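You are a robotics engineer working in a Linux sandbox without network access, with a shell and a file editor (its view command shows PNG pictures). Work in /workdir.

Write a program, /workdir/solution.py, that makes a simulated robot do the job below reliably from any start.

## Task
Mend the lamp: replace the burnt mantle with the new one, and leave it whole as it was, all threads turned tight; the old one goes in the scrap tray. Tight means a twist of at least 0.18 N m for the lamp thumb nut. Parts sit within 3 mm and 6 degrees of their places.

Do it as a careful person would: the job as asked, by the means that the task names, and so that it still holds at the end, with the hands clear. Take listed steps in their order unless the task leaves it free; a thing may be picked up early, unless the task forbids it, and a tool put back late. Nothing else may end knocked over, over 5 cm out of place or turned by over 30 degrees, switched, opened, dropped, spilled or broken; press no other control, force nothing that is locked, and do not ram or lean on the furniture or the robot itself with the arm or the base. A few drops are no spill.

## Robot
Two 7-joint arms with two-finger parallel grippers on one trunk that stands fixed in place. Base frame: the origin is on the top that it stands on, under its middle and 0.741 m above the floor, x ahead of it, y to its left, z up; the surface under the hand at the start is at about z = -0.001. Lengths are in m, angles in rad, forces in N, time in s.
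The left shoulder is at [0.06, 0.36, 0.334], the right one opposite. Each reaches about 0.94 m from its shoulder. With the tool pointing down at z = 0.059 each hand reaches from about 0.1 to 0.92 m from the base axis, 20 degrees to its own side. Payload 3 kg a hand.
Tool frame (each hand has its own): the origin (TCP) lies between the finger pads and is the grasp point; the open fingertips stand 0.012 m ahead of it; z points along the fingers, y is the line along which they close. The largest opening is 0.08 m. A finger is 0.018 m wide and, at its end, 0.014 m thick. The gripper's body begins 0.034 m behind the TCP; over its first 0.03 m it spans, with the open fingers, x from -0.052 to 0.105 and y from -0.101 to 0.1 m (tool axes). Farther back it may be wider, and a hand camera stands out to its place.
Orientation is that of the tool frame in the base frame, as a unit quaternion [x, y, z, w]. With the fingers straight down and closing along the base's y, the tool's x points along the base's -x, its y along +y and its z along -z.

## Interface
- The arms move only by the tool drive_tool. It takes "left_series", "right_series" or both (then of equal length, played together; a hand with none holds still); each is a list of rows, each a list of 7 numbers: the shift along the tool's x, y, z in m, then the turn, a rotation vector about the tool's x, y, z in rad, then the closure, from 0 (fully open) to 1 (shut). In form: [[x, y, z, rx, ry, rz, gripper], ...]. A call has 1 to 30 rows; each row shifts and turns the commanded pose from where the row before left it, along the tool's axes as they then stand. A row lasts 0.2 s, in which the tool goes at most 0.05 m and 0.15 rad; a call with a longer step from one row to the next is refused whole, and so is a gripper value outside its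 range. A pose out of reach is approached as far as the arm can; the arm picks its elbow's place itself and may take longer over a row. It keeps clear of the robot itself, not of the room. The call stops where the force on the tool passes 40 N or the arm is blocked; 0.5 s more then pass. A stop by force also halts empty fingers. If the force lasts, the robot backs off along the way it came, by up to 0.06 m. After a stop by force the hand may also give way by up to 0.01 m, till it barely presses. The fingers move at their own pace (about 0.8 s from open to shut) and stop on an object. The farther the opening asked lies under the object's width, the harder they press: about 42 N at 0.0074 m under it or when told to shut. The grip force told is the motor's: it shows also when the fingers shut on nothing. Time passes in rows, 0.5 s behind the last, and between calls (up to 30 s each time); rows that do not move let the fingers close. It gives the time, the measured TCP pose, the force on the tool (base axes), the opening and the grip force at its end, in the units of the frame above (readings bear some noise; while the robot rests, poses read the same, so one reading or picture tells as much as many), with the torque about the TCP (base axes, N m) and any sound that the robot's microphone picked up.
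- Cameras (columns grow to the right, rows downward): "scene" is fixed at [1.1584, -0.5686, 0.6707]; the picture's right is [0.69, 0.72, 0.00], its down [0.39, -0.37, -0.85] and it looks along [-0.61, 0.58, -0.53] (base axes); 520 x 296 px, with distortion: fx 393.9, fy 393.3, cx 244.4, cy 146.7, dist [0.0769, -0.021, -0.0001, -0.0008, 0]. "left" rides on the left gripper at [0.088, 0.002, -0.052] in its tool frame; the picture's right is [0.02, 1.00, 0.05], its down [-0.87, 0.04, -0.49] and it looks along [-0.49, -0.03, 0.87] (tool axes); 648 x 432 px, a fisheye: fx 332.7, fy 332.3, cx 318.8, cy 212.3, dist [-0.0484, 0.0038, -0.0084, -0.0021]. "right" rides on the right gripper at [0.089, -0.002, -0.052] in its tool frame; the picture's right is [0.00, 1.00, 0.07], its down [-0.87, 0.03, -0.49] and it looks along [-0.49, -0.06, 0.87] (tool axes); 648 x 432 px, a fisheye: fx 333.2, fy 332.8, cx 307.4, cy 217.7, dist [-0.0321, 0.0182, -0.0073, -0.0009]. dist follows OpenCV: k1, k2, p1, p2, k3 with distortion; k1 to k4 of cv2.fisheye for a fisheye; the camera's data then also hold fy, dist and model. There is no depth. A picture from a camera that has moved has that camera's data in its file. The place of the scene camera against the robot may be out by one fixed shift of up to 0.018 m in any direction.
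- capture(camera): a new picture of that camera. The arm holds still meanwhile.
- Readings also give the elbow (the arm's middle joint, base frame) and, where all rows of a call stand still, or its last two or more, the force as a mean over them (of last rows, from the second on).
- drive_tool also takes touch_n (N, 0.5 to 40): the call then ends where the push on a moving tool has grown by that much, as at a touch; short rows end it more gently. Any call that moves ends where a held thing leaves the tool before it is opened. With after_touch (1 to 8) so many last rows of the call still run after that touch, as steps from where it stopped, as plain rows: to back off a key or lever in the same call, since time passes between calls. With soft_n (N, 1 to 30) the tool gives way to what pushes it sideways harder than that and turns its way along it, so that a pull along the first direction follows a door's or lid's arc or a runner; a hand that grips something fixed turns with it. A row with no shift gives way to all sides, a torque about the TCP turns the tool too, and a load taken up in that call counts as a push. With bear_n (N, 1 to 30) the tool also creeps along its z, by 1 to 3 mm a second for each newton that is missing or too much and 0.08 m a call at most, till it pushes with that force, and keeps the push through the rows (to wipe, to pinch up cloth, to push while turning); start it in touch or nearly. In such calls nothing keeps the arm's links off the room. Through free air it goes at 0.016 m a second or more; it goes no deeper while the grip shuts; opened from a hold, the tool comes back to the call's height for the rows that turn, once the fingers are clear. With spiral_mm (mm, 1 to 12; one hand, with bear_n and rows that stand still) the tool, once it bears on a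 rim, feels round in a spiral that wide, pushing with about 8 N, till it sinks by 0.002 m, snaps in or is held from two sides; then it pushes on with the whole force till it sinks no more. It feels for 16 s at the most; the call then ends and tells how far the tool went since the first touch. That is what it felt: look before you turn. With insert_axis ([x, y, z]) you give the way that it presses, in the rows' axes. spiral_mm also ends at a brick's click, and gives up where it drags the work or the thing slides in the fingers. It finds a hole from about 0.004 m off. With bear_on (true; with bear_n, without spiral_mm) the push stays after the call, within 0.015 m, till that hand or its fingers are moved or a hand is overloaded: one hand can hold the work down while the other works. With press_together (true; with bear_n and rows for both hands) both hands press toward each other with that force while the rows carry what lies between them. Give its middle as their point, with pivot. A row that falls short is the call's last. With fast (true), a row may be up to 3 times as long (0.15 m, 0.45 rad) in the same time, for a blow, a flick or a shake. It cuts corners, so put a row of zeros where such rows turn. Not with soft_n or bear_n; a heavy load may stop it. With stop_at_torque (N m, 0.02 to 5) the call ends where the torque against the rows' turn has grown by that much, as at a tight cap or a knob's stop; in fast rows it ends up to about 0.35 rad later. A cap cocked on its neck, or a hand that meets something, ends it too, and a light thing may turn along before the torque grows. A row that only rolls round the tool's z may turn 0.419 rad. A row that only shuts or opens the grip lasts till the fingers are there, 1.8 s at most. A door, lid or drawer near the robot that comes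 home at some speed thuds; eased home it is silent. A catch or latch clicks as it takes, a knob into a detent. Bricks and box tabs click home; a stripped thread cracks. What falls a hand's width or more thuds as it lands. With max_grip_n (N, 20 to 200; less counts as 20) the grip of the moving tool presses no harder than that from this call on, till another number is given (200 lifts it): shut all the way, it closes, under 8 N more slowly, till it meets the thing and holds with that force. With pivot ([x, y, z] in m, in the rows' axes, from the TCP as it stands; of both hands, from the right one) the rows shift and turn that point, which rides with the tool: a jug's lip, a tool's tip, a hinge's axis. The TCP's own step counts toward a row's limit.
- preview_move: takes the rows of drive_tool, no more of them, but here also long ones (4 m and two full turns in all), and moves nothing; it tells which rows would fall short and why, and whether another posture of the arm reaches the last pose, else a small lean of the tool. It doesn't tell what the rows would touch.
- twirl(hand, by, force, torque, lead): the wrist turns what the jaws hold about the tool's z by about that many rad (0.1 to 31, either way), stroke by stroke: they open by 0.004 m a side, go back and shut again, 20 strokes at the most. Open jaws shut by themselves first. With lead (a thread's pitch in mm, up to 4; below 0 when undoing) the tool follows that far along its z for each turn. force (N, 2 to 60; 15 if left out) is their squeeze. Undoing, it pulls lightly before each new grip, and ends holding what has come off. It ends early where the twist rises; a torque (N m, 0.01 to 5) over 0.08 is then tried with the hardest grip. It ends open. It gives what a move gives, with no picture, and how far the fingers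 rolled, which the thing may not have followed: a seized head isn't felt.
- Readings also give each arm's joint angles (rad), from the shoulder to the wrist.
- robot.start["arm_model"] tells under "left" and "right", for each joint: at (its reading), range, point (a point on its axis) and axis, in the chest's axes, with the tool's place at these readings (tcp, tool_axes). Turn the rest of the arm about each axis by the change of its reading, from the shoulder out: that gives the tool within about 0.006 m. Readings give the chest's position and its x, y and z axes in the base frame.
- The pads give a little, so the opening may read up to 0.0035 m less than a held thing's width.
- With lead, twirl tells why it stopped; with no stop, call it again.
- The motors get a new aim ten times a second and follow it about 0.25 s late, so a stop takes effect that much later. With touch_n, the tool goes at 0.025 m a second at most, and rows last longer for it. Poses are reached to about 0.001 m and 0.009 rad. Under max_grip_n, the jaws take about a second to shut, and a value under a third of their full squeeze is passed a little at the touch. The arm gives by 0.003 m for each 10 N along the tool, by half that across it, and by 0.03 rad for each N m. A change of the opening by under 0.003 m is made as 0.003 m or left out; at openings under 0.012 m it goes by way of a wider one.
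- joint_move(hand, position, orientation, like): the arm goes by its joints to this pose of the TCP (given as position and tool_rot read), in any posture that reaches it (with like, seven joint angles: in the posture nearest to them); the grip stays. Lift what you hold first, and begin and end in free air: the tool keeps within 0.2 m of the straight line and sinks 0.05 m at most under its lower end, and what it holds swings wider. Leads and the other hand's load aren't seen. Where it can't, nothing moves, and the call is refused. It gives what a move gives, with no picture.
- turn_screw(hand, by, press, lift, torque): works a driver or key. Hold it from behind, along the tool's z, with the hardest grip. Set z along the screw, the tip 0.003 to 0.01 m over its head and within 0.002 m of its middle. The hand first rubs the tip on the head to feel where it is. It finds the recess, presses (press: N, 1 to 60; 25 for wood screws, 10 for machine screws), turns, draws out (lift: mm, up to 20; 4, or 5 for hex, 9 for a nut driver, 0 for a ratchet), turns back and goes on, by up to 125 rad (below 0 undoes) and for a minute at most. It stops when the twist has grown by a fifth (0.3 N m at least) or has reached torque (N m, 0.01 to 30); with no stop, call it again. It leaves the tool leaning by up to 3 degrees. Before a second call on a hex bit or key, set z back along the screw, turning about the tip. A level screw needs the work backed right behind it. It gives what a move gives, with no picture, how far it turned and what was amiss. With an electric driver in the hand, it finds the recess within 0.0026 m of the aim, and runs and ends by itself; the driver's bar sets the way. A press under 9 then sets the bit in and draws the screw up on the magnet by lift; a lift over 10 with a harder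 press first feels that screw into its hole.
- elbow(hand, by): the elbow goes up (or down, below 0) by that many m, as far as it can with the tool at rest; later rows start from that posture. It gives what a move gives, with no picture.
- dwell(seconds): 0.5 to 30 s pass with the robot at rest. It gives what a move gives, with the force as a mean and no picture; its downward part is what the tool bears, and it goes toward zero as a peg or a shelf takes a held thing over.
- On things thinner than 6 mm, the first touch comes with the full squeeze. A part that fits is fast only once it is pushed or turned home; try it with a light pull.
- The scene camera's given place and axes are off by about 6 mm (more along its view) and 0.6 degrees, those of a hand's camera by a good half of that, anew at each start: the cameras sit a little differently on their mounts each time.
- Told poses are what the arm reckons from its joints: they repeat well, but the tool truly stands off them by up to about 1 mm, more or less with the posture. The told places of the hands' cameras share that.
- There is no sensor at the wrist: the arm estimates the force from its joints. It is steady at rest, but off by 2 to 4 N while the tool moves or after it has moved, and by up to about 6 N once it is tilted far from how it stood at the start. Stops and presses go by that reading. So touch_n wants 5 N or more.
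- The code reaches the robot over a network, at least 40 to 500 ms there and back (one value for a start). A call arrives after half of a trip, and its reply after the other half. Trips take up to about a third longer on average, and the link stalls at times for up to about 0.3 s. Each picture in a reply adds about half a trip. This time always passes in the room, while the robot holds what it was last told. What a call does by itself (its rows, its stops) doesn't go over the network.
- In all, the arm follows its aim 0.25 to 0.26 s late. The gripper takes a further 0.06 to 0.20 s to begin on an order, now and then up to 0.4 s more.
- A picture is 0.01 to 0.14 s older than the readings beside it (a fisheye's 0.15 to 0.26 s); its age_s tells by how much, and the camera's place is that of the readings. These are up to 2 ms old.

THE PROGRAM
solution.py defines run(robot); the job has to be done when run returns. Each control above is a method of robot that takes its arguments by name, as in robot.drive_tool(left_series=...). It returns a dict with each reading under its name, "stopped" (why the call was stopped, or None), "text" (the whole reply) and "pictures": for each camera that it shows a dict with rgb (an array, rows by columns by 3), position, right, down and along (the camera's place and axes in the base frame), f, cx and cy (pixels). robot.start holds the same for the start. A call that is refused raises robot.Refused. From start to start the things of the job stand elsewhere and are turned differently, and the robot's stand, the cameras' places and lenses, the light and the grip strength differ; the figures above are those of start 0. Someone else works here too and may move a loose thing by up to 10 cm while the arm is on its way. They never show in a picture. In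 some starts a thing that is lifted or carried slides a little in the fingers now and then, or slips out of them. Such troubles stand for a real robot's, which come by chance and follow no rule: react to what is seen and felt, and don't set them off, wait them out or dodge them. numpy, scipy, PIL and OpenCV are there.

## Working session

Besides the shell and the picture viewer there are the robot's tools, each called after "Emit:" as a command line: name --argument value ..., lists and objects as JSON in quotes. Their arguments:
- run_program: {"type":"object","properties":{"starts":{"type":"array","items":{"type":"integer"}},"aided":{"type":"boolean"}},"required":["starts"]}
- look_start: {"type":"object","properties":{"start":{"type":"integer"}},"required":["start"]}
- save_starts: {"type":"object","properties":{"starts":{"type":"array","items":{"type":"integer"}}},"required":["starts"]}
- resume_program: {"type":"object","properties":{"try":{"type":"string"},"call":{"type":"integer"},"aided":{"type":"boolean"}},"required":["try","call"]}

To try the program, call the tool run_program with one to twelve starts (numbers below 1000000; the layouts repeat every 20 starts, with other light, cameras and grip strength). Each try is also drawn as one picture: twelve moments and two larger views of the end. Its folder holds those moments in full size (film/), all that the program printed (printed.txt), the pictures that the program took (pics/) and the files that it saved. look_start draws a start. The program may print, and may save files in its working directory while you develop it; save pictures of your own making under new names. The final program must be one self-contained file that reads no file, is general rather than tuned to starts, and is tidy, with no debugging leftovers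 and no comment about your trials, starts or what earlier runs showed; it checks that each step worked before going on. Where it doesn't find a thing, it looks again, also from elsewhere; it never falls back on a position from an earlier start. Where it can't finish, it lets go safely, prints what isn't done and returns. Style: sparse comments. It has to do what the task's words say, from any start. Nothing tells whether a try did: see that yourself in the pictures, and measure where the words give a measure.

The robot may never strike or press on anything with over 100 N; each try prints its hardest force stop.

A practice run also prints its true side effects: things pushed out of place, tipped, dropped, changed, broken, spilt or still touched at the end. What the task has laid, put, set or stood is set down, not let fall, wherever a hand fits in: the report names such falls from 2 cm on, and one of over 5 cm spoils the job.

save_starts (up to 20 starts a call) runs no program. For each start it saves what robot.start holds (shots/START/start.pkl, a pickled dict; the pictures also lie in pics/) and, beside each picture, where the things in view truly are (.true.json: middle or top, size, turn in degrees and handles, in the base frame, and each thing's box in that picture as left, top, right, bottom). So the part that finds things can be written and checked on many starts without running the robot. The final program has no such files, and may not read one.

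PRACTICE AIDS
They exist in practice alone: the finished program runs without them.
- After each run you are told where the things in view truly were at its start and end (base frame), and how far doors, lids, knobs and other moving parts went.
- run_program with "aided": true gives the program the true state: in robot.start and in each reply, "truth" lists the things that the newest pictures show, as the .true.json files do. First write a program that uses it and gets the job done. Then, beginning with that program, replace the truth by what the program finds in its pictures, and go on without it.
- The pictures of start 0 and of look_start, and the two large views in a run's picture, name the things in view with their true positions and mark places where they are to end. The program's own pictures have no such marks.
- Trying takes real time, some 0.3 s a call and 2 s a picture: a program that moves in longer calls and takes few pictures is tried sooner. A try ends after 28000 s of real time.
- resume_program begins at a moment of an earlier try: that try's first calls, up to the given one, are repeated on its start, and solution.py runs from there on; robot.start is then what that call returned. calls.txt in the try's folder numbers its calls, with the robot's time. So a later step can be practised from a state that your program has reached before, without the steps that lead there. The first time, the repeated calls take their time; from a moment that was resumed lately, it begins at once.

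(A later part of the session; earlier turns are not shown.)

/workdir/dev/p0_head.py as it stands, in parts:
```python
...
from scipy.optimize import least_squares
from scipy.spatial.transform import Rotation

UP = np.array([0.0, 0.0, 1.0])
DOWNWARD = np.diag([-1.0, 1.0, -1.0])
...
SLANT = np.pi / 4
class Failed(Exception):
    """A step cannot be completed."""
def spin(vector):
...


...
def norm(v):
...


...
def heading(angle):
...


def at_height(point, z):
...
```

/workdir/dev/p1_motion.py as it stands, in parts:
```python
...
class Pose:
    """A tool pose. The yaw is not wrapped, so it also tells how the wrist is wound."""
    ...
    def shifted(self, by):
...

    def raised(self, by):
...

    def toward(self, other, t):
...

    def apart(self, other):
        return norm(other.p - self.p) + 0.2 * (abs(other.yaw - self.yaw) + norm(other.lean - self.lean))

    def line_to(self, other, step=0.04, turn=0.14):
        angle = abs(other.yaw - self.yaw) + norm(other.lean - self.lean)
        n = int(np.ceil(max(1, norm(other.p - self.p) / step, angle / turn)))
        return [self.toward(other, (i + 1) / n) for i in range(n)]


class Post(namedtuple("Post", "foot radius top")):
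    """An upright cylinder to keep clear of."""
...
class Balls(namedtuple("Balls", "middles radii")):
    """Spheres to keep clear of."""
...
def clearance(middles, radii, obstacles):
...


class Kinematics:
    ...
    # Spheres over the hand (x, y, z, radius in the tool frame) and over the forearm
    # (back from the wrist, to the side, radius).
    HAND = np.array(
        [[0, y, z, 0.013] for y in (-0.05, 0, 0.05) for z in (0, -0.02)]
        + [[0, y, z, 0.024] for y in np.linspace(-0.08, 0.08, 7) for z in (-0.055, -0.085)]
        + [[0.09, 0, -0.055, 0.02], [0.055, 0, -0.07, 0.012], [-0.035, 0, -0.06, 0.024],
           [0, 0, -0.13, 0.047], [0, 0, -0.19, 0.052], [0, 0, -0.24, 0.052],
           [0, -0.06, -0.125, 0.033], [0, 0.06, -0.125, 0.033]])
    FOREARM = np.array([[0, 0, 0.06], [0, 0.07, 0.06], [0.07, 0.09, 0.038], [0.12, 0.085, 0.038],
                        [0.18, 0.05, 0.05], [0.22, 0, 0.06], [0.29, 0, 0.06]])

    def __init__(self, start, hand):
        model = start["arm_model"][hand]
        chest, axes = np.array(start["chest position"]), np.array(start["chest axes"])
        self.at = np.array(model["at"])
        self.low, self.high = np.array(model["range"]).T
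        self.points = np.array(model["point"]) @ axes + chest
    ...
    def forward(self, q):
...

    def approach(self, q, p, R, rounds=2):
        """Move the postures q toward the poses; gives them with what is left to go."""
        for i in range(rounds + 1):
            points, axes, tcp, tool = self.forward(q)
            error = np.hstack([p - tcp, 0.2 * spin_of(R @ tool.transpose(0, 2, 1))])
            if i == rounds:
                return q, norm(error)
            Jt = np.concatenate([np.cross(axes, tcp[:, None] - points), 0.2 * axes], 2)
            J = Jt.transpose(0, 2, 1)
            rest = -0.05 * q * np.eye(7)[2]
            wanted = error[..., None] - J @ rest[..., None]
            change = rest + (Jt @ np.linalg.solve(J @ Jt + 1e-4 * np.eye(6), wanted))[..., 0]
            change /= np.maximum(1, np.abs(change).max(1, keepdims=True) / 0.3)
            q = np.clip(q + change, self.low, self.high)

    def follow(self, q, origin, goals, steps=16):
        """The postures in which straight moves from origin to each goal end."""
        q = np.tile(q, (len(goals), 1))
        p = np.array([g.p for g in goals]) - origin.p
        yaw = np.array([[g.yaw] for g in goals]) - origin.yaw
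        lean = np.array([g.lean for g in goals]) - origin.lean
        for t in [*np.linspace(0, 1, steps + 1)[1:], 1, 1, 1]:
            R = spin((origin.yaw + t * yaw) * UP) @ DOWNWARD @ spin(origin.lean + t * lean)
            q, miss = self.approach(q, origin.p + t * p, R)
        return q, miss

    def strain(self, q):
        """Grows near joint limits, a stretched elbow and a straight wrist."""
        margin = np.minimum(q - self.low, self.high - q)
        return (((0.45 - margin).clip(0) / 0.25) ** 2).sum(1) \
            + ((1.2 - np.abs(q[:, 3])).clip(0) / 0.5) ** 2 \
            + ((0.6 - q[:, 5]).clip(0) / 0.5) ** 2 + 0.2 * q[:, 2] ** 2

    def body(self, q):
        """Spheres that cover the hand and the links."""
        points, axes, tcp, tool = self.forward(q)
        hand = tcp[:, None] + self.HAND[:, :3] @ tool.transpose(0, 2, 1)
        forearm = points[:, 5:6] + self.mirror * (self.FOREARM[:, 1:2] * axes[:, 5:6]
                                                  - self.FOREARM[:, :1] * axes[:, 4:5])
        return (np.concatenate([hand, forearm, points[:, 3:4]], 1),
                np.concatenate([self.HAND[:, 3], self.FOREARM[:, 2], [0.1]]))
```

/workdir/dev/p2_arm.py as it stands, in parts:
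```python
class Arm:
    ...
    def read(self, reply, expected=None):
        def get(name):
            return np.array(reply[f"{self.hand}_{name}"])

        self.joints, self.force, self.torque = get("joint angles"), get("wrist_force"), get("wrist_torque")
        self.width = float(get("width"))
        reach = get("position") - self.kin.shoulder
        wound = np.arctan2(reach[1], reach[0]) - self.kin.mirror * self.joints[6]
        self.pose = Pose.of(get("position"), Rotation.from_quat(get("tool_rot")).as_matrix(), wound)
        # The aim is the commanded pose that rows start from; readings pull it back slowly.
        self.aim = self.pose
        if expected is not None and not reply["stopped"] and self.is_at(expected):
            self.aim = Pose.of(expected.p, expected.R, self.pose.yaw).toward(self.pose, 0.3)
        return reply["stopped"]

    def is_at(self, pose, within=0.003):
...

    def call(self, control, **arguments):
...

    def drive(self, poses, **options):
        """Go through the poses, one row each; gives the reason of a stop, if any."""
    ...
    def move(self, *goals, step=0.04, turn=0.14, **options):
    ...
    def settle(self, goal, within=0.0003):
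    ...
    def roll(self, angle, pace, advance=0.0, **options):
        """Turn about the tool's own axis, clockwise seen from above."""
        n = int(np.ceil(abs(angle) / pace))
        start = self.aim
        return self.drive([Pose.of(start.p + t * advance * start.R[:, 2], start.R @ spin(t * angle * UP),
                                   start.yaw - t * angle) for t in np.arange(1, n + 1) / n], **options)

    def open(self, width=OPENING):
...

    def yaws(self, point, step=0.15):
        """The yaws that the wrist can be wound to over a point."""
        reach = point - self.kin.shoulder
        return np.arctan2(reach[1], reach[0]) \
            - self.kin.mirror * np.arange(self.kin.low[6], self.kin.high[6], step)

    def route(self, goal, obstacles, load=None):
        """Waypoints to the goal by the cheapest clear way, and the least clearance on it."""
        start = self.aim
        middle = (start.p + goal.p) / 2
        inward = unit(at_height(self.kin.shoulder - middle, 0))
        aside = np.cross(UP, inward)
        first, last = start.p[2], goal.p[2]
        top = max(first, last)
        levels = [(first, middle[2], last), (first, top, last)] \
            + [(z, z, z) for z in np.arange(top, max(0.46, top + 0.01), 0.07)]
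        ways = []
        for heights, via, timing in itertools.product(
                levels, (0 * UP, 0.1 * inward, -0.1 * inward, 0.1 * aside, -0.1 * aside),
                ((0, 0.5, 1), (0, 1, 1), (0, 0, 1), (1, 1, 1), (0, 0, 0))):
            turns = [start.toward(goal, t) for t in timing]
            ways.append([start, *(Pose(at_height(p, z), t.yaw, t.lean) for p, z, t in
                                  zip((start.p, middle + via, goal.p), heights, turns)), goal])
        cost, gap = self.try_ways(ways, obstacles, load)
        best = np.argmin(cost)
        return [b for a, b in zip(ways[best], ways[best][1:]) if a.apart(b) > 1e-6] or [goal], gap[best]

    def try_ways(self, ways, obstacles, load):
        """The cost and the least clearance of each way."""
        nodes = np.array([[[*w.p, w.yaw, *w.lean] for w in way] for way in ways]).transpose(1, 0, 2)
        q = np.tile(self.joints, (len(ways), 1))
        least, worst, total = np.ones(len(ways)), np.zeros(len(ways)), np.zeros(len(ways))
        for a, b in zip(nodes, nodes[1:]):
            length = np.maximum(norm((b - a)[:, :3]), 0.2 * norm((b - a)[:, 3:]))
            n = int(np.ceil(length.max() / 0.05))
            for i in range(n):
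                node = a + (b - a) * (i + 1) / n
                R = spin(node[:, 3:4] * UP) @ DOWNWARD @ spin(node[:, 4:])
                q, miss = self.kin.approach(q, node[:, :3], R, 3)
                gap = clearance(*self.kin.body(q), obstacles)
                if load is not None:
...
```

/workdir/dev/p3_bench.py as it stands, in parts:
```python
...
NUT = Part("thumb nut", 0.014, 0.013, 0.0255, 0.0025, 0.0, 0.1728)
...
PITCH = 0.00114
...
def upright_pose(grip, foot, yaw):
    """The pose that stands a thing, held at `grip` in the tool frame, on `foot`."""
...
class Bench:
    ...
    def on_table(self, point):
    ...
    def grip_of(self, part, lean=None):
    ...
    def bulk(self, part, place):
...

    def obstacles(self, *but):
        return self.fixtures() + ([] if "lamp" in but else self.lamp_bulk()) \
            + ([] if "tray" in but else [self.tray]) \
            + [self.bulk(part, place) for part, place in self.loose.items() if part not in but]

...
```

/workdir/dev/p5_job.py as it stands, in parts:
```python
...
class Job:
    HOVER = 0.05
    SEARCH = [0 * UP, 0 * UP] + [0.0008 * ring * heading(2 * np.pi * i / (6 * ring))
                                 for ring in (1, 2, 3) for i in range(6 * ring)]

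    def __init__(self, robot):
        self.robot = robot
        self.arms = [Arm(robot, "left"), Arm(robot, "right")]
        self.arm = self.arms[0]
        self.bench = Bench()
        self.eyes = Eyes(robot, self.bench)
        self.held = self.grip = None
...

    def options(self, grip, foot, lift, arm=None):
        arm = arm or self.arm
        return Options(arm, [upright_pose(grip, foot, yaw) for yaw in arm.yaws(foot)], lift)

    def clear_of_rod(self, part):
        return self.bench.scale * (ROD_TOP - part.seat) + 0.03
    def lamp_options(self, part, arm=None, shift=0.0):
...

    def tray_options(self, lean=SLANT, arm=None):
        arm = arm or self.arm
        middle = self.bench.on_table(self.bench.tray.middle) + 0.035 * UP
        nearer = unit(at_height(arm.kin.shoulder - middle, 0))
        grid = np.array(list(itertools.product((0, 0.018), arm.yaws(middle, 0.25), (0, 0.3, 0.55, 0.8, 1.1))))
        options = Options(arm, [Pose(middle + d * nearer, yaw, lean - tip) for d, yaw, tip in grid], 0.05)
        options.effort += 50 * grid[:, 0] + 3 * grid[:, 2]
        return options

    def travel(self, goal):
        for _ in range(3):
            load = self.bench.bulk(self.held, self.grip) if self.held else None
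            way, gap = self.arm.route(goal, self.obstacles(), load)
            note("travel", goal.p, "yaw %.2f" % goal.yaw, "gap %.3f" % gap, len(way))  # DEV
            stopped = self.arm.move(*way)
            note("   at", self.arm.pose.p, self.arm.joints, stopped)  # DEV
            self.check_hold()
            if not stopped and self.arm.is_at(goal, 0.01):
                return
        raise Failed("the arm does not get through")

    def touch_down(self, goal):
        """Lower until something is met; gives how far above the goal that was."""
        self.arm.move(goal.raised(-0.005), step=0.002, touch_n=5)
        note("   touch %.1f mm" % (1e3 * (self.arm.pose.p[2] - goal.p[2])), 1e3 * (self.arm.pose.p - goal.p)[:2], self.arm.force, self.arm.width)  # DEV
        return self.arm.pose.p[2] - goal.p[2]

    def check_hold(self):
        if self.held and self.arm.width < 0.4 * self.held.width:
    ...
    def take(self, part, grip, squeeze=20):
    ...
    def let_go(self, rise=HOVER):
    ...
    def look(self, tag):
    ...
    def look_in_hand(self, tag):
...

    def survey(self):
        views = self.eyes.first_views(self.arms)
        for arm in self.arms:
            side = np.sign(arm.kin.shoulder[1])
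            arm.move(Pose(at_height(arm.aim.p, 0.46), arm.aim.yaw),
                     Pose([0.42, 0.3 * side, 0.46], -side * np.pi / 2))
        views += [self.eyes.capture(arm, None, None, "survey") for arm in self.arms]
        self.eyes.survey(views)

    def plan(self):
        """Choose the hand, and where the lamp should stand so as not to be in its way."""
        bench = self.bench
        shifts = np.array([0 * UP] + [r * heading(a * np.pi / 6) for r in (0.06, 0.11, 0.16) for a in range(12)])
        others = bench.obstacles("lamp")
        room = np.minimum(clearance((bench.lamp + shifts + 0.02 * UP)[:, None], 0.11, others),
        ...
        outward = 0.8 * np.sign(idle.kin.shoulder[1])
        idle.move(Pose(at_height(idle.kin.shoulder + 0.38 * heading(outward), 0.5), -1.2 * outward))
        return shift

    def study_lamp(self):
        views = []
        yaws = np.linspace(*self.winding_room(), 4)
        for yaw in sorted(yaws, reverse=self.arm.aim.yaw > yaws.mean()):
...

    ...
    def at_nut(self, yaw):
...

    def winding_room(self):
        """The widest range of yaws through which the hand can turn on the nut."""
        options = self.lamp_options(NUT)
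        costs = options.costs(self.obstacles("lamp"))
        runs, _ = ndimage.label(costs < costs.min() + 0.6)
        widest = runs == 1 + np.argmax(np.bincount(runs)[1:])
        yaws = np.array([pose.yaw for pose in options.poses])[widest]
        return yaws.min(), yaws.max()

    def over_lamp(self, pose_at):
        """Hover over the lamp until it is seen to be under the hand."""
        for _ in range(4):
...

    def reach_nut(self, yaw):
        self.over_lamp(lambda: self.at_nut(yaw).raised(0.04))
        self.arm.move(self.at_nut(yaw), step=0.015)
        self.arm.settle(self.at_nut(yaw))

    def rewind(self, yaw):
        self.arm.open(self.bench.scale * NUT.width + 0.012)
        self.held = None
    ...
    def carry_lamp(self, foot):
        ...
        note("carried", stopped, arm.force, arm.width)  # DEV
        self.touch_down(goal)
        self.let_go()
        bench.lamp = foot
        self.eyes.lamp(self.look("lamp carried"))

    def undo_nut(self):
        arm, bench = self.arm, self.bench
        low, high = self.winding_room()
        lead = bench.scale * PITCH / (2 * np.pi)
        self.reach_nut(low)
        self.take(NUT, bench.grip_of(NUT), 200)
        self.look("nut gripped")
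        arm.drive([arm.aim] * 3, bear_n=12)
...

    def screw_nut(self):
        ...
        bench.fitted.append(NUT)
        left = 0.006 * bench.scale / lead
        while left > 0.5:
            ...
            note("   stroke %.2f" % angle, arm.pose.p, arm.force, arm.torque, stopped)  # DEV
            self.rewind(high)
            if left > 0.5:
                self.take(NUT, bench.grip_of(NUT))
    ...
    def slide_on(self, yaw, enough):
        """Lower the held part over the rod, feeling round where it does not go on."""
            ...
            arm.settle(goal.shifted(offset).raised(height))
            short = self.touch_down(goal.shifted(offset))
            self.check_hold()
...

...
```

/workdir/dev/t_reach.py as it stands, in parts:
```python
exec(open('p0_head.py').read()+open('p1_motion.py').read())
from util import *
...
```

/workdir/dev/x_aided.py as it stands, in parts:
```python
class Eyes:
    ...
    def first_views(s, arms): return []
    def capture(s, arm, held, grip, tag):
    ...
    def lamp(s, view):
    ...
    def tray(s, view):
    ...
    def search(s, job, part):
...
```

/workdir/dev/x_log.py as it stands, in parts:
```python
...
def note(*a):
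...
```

```bash
cd /workdir/dev && python3 - <<'E'
s=open('p0_head.py').read()
s=s.replace("from scipy.spatial.transform","from scipy.sparse.csgraph import dijkstra\nfrom scipy.spatial.transform")
open('p0_head.py','w').write(s)
s=open('p1_motion.py').read()
a=s.index("    def apart("); b=s.index("    def line_to")
s=s[:a]+s[b:]
a=s.index("    def follow("); b=s.index("    def strain")
s=s[:a]+'''    def bearing(self, p):
        return np.arctan2(p[..., 1] - self.shoulder[1], p[..., 0] - self.shoulder[0])

    def postures(self, poses):
        """The elbow-up posture for each pose, and how awkward it is."""
        p, yaw, lean = (np.array([getattr(pose, key) for pose in poses]) for key in ("p", "yaw", "lean"))
        q = np.tile([0, 0.3, 0, 2.0, 0, np.pi - 2.3, 0], (len(poses), 1))
        q[:, 0], q[:, 6] = self.mirror * self.bearing(p), self.mirror * (self.bearing(p) - yaw)
        origin = self.forward(q)[2]
        for t in (0.2, 0.4, 0.6, 0.8, 1, 1, 1):
            R = spin(yaw[:, None] * UP) @ DOWNWARD @ spin(t * lean)
            q, miss = self.approach(q, origin + t * (p - origin), R)
        return q, self.strain(q) + miss / 0.0005

'''+s[b:]
s=s.replace("rounds=2","rounds=3").replace("rest = -0.05 *","rest = -0.3 *")
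s=s.replace('''    def body(self, q):
        """Spheres that cover the hand and the links."""
        points, axes, tcp, tool = self.forward(q)
        hand = tcp[:, None] + self.HAND[:, :3] @ tool.transpose(0, 2, 1)
''','''    def body(self, q, load=None):
        """Spheres that cover the hand, its load and the links."""
        points, axes, tcp, tool = self.forward(q)
        spheres = self.HAND if load is None else np.vstack([self.HAND, np.column_stack(load)])
        hand = tcp[:, None] + spheres[:, :3] @ tool.transpose(0, 2, 1)
''').replace("np.concatenate([self.HAND[:, 3], self.FOREARM","np.concatenate([spheres[:, 3], self.FOREARM")
s=s.replace("    FOREARM = np","    FINGERS = 6\n    FOREARM = np")
open('p1_motion.py','w').write(s)

s=open('p2_arm.py').read()
s=s.replace('''        reach = get("position") - self.kin.shoulder
        wound = np.arctan2(reach[1], reach[0]) - self.kin.mirror * self.joints[6]
''','''        wound = self.kin.bearing(get("position")) - self.kin.mirror * self.joints[6]
''')
a=s.index("    def yaws(self")
s=s[:a]+'''    def yaws(self, point, step=0.15):
        """The yaws that the wrist can be wound to over a point."""
        return self.kin.bearing(point) - self.kin.mirror * np.arange(self.kin.low[6], self.kin.high[6], step)

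    def swing(self, pose, posture):
        try:
            return self.call("joint_move", position=pose.p.tolist(), like=posture.tolist(),
                             orientation=Rotation.from_matrix(pose.R).as_quat().tolist())
        except self.robot.Refused:
            return self.move(pose)

    def route(self, goal, obstacles, load=None):
        """Poses and postures along the cheapest way to the goal, and the least clearance on it."""
        start = self.pose
        poses = [start, goal] + [end.raised(h) for end in (start, goal) for h in (0.05, 0.12, 0.2, 0.3)]
        for t, turn, z, out in itertools.product((0, 0.5, 1), (0, 0.5, 1), (0.3, 0.43), (-0.12, 0, 0.12)):
            p, turned = start.toward(goal, t).p, start.toward(goal, turn)
            poses.append(Pose(at_height(p, z) + out * heading(self.kin.bearing(p)), turned.yaw, turned.lean))
        q, effort = self.kin.postures(poses)
        q[0] = self.joints
        gaps = clearance(*self.kin.body(q, load), obstacles)
        costs = 0.25 + 0.25 * np.abs(q[:, None] - q).max(-1) + crowding(gaps) + 0.5 * effort
        checked = {}
        while True:
            before, path = dijkstra(costs, indices=0, return_predecessors=True)[1], [1]
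            while path[0]:
                path.insert(0, before[path[0]])
            legs = list(zip(path, path[1:]))
            if all(leg in checked for leg in legs):
                return [(poses[j], q[j]) for _, j in legs], min(checked[leg] for leg in legs) - min(gaps[0], 0)
            for i, j in set(legs) - set(checked):
                along = np.linspace(q[i], q[j], 4 + int(np.abs(q[i] - q[j]).max() / 0.06))
                gap = clearance(*self.kin.body(along, load), obstacles)
                tcp = self.kin.forward(along)[2]
                strays = norm(tcp - np.linspace(tcp[0], tcp[-1], len(tcp))).max() > 0.16 \\
                    or tcp[:, 2].min() < tcp[[0, -1], 2].min() - 0.035
                costs[i, j] += 1e3 * strays + crowding(gap.min()) - crowding(gaps[[i, j]].min()) \\
                    + 0.03 * crowding(gap).sum()
                checked[i, j] = gap.min()


def crowding(gap):
    return ((0.05 - gap).clip(0) / 0.02) ** 2 + ((0.015 - gap).clip(0) / 0.004) ** 2 \\
        + 3 * (0.1 - gap).clip(0)


Choice = namedtuple("Choice", "pose cost sweep")


class Options:
    """Poses to choose from, each reached from `lift` straight above."""

    def __init__(self, arm, poses, lift, ground):
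        self.poses = poses
        kin = arm.kin
        q, self.effort = kin.postures(poses)
        detour = 0.05 * np.abs(q - arm.joints).max(1)
        p, R = np.array([pose.p for pose in poses]), np.array([pose.R for pose in poses])
        bodies = []
        for height in np.linspace(0, lift, 1 + int(np.ceil(lift / 0.035))):
            q, miss = kin.approach(q, p + height * UP, R)
            self.effort = np.maximum(self.effort, kin.strain(q) + miss / 0.0005)
            middles, self.radii = kin.body(q)
            bodies.append(middles)
        self.middles = np.stack(bodies, 1)
        over_ground = clearance(bodies[0][:, kin.FINGERS:], self.radii[kin.FINGERS:], ground)
        self.effort += detour + ((0.012 - over_ground).clip(0) / 0.003) ** 2

    def gaps(self, obstacles):
        return clearance(self.middles, self.radii, obstacles).min(1)

    def costs(self, obstacles):
        return self.effort + crowding(self.gaps(obstacles))

    def best(self, obstacles):
        costs = self.costs(obstacles)
        i = np.argmin(costs)
        sweep = Balls(self.middles[i].reshape(-1, 3), np.tile(self.radii, self.middles.shape[1]))
        return Choice(self.poses[i], costs[i], sweep)
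'''
open('p2_arm.py','w').write(s)
E
cat > t_tray.py <<'E'
exec(''.join(open(f).read() for f in 'p0_head.py p1_motion.py p2_arm.py p3_bench.py p5_job.py x_log.py x_aided.py'.split()))
from util import *
import types,os
np.set_printoptions(precision=2)
os.chdir('/tmp')
for s in (17,15,16,0):
    d,T=start(s); rb=types.SimpleNamespace(start=d); J=Job(rb); J.eyes.T=T; J.eyes.survey([]); b=J.bench; b.fitted=[]
    table=Post((0,0),9,b.lamp[2])
    for arm in J.arms:
        t0=time.time()
        middle=b.on_table(b.tray.middle)+0.035*UP; nearer=-heading(arm.kin.bearing(middle))
        grid=np.array(list(itertools.product((0,0.02),arm.yaws(middle,0.25),(0,0.3,0.55,0.8,1.1),(-0.6,-0.3,0,0.3,0.6))))
        O=Options(arm,[Pose(middle+d*nearer,y,[lx,SLANT-tip,0]) for d,y,tip,lx in grid],0.04,[table,b.tray])
        O.effort+=50*grid[:,0]+3*norm(grid[:,2:])
        for but in (('tray',),('tray','lamp')):
            c=O.costs(b.obstacles(*but)); g=O.gaps(b.obstacles(*but))
            for i in c.argsort()[:2]: print(s,arm.hand,but,'%.1f'%c[i],'gap %.3f'%g[i],grid[i],arm.kin.postures([O.poses[i]])[0])
print(time.time()-t0)
E
python3 t_tray.py
```

```text
   0.0 #0 scale 1.122 [ 0.65 -0.11 -0.01]
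17 left ('tray',) 69.8 gap -0.015 [ 0.02 -1.    0.8  -0.6 ] [[ 0.46  1.24 -0.09  0.98 -0.67  0.69 -0.08]]
17 left ('tray',) 90.7 gap -0.019 [ 0.02 -0.25  1.1  -0.3 ] [[ 0.43  1.26 -0.06  0.91 -0.43  0.75  0.45]]
17 left ('tray', 'lamp') 69.8 gap -0.015 [ 0.02 -1.    0.8  -0.6 ] [[ 0.46  1.24 -0.09  0.98 -0.67  0.69 -0.08]]
17 left ('tray', 'lamp') 90.7 gap -0.019 [ 0.02 -0.25  1.1  -0.3 ] [[ 0.43  1.26 -0.06  0.91 -0.43  0.75  0.45]]
17 right ('tray',) 13.9 gap 0.008 [0.02 2.14 0.8  0.6 ] [[ 0.48  1.5   0.02  0.59  0.1   0.45 -1.74]]
17 right ('tray',) 19.7 gap 0.004 [ 0.02 -1.11  0.55 -0.6 ] [[0.46 1.52 0.07 0.55 0.35 0.49 1.29]]
17 right ('tray', 'lamp') 10.8 gap 0.019 [0.02 3.14 0.3  0.6 ] [[ 0.43  1.47  0.17  0.68  0.56  0.34 -3.22]]
17 right ('tray', 'lamp') 12.4 gap 0.010 [0.02 2.39 0.55 0.6 ] [[ 0.5   1.46 -0.02  0.69 -0.05  0.34 -1.84]]
   0.0 #0 scale 1.001 [ 0.6   0.08 -0.  ]
15 left ('tray',) 2.1 gap 0.036 [0.   1.25 0.3  0.3 ] [[0.22 1.07 0.1  1.27 0.72 0.65 0.96]]
15 left ('tray',) 2.3 gap 0.042 [0.   0.75 0.55 0.3 ] [[0.26 1.11 0.05 1.15 0.44 0.79 0.74]]
15 left ('tray', 'lamp') 1.1 gap 0.065 [ 0.  -2.5  0.3  0. ] [[ 0.46  1.07 -0.08  1.25 -0.59  0.67 -1.63]]
15 left ('tray', 'lamp') 1.2 gap 0.074 [ 0.   -2.75  0.3   0.  ] [[ 0.45  1.03 -0.11  1.35 -0.56  0.48 -1.87]]
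15 right ('tray',) 5.2 gap 0.032 [ 0.02 -1.05  0.3  -0.3 ] [[0.45 1.43 0.06 0.6  0.57 0.91 1.19]]
15 right ('tray',) 5.5 gap 0.036 [0.02 2.95 0.8  0.6 ] [[ 0.45  1.32  0.08  0.83  0.62  0.72 -2.91]]
15 right ('tray', 'lamp') 1.8 gap 0.083 [0.  3.7 0.3 0. ] [[ 0.55  1.34  0.    0.83  0.    0.48 -3.15]]
15 right ('tray', 'lamp') 1.9 gap 0.073 [0.   3.45 0.3  0.  ] [[ 0.58  1.35 -0.04  0.8  -0.18  0.53 -2.74]]
   0.0 #0 scale 1.150 [ 0.55 -0.14 -0.  ]
16 left ('tray',) 2.2 gap 0.048 [ 0.   -2.68  0.55  0.3 ] [[ 0.38  1.09 -0.04  1.14 -0.41  1.01 -2.08]]
16 left ('tray',) 2.3 gap 0.043 [ 0.   -2.93  0.55  0.3 ] [[ 0.38  1.03 -0.05  1.27 -0.46  0.85 -2.27]]
16 left ('tray', 'lamp') 2.2 gap 0.048 [ 0.   -2.68  0.55  0.3 ] [[ 0.38  1.09 -0.04  1.14 -0.41  1.01 -2.08]]
16 left ('tray', 'lamp') 2.3 gap 0.043 [ 0.   -2.93  0.55  0.3 ] [[ 0.38  1.03 -0.05  1.27 -0.46  0.85 -2.27]]
16 right ('tray',) 4.6 gap 0.028 [0.   3.27 0.3  0.3 ] [[ 0.61  1.46  0.01  0.65  0.06  0.46 -2.7 ]]
16 right ('tray',) 5.0 gap 0.023 [0.02 3.27 0.3  0.3 ] [[ 0.61  1.3   0.02  0.97  0.06  0.31 -2.71]]
16 right ('tray', 'lamp') 4.6 gap 0.028 [0.   3.27 0.3  0.3 ] [[ 0.61  1.46  0.01  0.65  0.06  0.46 -2.7 ]]
16 right ('tray', 'lamp') 5.0 gap 0.023 [0.02 3.27 0.3  0.3 ] [[ 0.61  1.3   0.02  0.97  0.06  0.31 -2.71]]
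   0.0 #0 scale 0.999 [ 0.54  0.04 -0.  ]
0 left ('tray',) 1.9 gap 0.042 [0.   1.47 0.3  0.3 ] [[0.29 1.23 0.1  1.   0.59 0.59 1.33]]
0 left ('tray',) 2.1 gap 0.057 [ 0.   -3.28  0.3  -0.3 ] [[ 0.31  1.18  0.12  1.16  0.33  0.28 -3.25]]
0 left ('tray', 'lamp') 1.3 gap 0.071 [ 0.   -3.03  0.3   0.  ] [[ 0.44  1.21 -0.08  1.05 -0.37  0.49 -2.3 ]]
0 left ('tray', 'lamp') 1.4 gap 0.070 [ 0.   -3.28  0.3   0.  ] [[ 0.42  1.19 -0.06  1.12 -0.2   0.38 -2.7 ]]
0 right ('tray',) 3.2 gap 0.044 [0.02 3.38 0.3  0.3 ] [[ 0.44  1.29  0.08  0.96  0.3   0.38 -3.2 ]]
0 right ('tray',) 3.6 gap 0.096 [ 0.02 -1.37  0.3  -0.3 ] [[0.41 1.4  0.07 0.7  0.53 0.71 1.43]]
0 right ('tray', 'lamp') 2.5 gap 0.088 [0.02 3.63 0.3  0.  ] [[ 0.49  1.3   0.    0.91  0.    0.44 -3.15]]
0 right ('tray', 'lamp') 2.5 gap 0.094 [0.02 3.38 0.3  0.  ] [[ 0.51  1.31 -0.04  0.89 -0.19  0.49 -2.73]]
0.7620255947113037
```

```bash
cd /workdir/dev && cat > ed.py <<'E'
import re
def rep(f, old, new, n=1):
    s=open(f).read(); assert s.count(old)>=1, ('missing', old[:60]); assert n!=1 or s.count(old)==1, ('many',old[:60])
    open(f,'w').write(s.replace(old,new))
def fun(f, name, new):
    """replace def/class `name` (any indentation) by new text"""
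    s=open(f).read()
    ms=list(re.finditer(r'^( *)(def|class) %s\b'%name,s,re.M)); assert len(ms)==1,(name,len(ms)); m=ms[0]
    ind=len(m.group(1)); e=re.search(r'\n+(?= {0,%d}[^ \n])'%ind,s[m.end():]); end=m.end()+e.start() if e else len(s.rstrip('\n'))
    if new is None: open(f,'w').write(s[:m.start()].rstrip('\n')+s[end:])
    else: open(f,'w').write(s[:m.start()]+new.strip('\n')+s[end:])
E
python3 - <<'E'
from ed import *
f='p5_job.py'
fun(f,'options','''
    def options(self, grip, foot, lift, arm=None):
        arm = arm or self.arm
        return Options(arm, [upright_pose(grip, foot, yaw) for yaw in arm.yaws(foot)], lift, self.bench.ground())
''')
fun(f,'tray_options','''
    def tray_options(self, lean=SLANT, arm=None):
        arm = arm or self.arm
        middle = self.bench.on_table(self.bench.tray.middle) + 0.035 * UP
        nearer = -heading(arm.kin.bearing(middle))
        grid = np.array(list(itertools.product((0, 0.02), arm.yaws(middle, 0.25), (0, 0.3, 0.55, 0.8, 1.1),
                                               (-0.6, -0.3, 0, 0.3, 0.6))))
        poses = [Pose(middle + d * nearer, yaw, [aside, lean - tip, 0]) for d, yaw, tip, aside in grid]
        options = Options(arm, poses, self.HOVER, self.bench.ground())
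        options.effort += 50 * grid[:, 0] + 4 * norm(grid[:, 2:])
        return options
''')
fun(f,'travel','''
    def travel(self, goal):
        arm, bench = self.arm, self.bench
        for _ in range(3):
            load = bench.bulk(self.held, self.grip) if self.held else None
            way, gap = arm.route(goal, self.obstacles() + bench.ground(), load)
            note("travel", goal.p, "yaw %.2f" % goal.yaw, "gap %.3f" % gap, len(way))  # DEV
            if gap < -0.003:
                raise Failed("there is no clear way for the arm")
            for pose, posture in way:
                stopped = arm.swing(pose, posture)
                self.check_hold()
                if stopped or np.abs(arm.joints - posture).max() > 0.3:
                    note("   ASTRAY", arm.pose.p, arm.joints, posture, stopped)  # DEV
                    break
            if arm.is_at(goal, 0.005):
                return
        raise Failed("the arm does not get through")
''')
fun(f,'touch_down','''
    def touch_down(self, goal, enough=1.0):
        """Lower until something is met; gives how far above the goal that was."""
        arm = self.arm
        for _ in range(8):
            arm.move(goal.raised(-0.005), step=0.002, touch_n=5)
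            short = arm.pose.p[2] - goal.p[2]
            note("   touch %.1f mm" % (1e3 * short), 1e3 * (arm.pose.p - goal.p)[:2], arm.force, arm.width)  # DEV
            if short < enough:
                break
            rest = arm.force[2]
            arm.move(goal.raised(short - 0.003))
            note("   nudge %.1f mm" % (1e3 * (arm.pose.p - goal.p)[2]), arm.force)  # DEV
            if arm.force[2] > rest + 4:
                break
        return short
''')
fun(f,'survey','''
    def survey(self):
        views = self.eyes.first_views(self.arms)
        for arm in self.arms:
            side = np.sign(arm.kin.shoulder[1])
            arm.move(Pose(at_height(arm.aim.p, 0.47), arm.aim.yaw),
                     Pose([0.52, 0.26 * side, 0.47], -side * np.pi / 2))
        views += [self.eyes.capture(arm, None, None, "survey") for arm in self.arms]
        for arm in self.arms:
            arm.move(arm.aim.shifted([-0.12, 0.1 * np.sign(arm.kin.shoulder[1]), 0]))
        views += [self.eyes.capture(arm, None, None, "survey") for arm in self.arms]
        self.eyes.survey(views)
''')
rep(f,'''        idle.move(Pose(at_height(idle.kin.shoulder + 0.38 * heading(outward), 0.5), -1.2 * outward))
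''','''        parked = Pose(at_height(idle.kin.shoulder + 0.38 * heading(outward), 0.5), -1.4 * outward)
        idle.swing(parked, idle.kin.postures([parked])[0][0])
''')
fun(f,'winding_room','''
    def winding_room(self):
        """The widest range of yaws through which the hand can turn on the nut."""
        options = self.lamp_options(NUT)
        gaps = options.gaps(self.obstacles("lamp"))
        easy = options.effort < options.effort.min() + 0.6
        runs, _ = ndimage.label(easy & (gaps >= min(0.02, gaps[easy].max() - 0.005)))
        widest = runs == 1 + np.argmax(np.bincount(runs)[1:])
        yaws = np.array([pose.yaw for pose in options.poses])[widest]
        return yaws.min(), yaws.max()
''')
fun(f,'reach_nut','''
    def reach_nut(self, yaw):
        self.over_lamp(lambda: self.at_nut(np.mean(self.winding_room())).raised(0.04))
        self.arm.roll(self.arm.aim.yaw - yaw, 0.41)
        self.arm.move(self.at_nut(yaw), step=0.015)
        self.arm.settle(self.at_nut(yaw))
''')
fun(f,'undo_nut','''
    def comes_away(self):
        arm = self.arm
        start, rest = arm.aim, arm.force[2]
        for rise in (0.003, 0.006):
            arm.move(start.raised(rise))
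            note("   pull %.1f" % (1e3 * (arm.pose.p[2] - start.p[2])), rest, arm.force)  # DEV
            if arm.force[2] < rest / 2 - 4.5:
                arm.move(start)
                return False
        return True

    def undo_nut(self):
        arm, bench = self.arm, self.bench
        low, high = self.winding_room()
        lead = PITCH / (2 * np.pi)
        self.reach_nut(low)
        self.take(NUT, bench.grip_of(NUT), 200)
        self.look("nut gripped")
        arm.drive([arm.aim] * 3, bear_n=12)
        arm.roll(-0.7, 0.1, bear_n=12)
        note("   loosened", arm.pose.p, arm.force, arm.torque)  # DEV
        self.look("nut loosened")  # DEV
        while bench.slack < 0.006 or not self.comes_away():
            if bench.slack > 0.015:
                raise Failed("the nut does not come off")
            self.rewind(low)
            self.take(NUT, bench.grip_of(NUT))
            stopped = arm.roll(low - high, 0.41, lead * (low - high))
            bench.slack += lead * (high - low)
            note("   stroke %.2f" % (high - low), arm.pose.p, arm.force, arm.torque, arm.joints, stopped)  # DEV
            self.look("nut stroke")  # DEV
        bench.fitted.remove(NUT)
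        arm.move(arm.aim.raised(0.035), step=0.01)
        self.eyes.lamp(self.look_in_hand("lifted"))
''')
rep(f,'''        lead = bench.scale * PITCH / (2 * np.pi)
        bench.slack = 0.0082 * bench.scale
        self.slide_on(high, 0.001)
''','''        lead = PITCH / (2 * np.pi)
        bench.slack = 0.0082 * bench.scale
        self.slide_on(high, 0.0012)
        self.look("nut on rod")  # DEV
''')
rep(f,"left = 0.006 * bench.scale / lead","left = 0.006 / lead")
rep(f,'''            self.rewind(high)
            if left''','''            self.look("nut stroke")  # DEV
            self.rewind(high)
            if left''')
rep(f,"self.touch_down(goal.shifted(offset))","self.touch_down(goal.shifted(offset), enough)")
rep(f,"SEARCH = [0 * UP, 0 * UP] + [0.0008 * ring * heading(2 * np.pi * i / (6 * ring))\n                                 for","SEARCH = [0 * UP] + [0.0008 * ring * heading(2 * np.pi * i / (6 * ring))\n                         for")
rep(f,'''        self.touch_down(goal)
        self.let_go()
        bench.lamp = foot''','''        arm.move(goal, step=0.002)
        arm.settle(goal)
        self.let_go()
        bench.lamp = foot''')
rep('p2_arm.py',"n = int(np.ceil(abs(angle) / pace))","n = int(abs(angle) / pace) + 1")
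rep('p3_bench.py','''    def obstacles(''','''    def ground(self):
        return [Post((0, 0), 9.0, self.lamp[2]), self.tray]

    def obstacles(''')
E
cat > e2.py <<'E'

def only(self):
    self.survey(); self.plan(); self.study_lamp()
Job.run=only
E
cat p0_head.py p1_motion.py p2_arm.py p3_bench.py p5_job.py x_log.py x_aided.py e2.py > ../solution.py; echo "
_note=note; LINES=[]
def note(*a):
    LINES.append('%6.1f #%d '%(NOW[0],CALLS[0])+' '.join(map(str,a))); open('notes.txt','w').write('\n'.join(LINES)+'\n')
" > x_quiet.py; cat x_quiet.py >> ../solution.py
```

```text
(no output)
```

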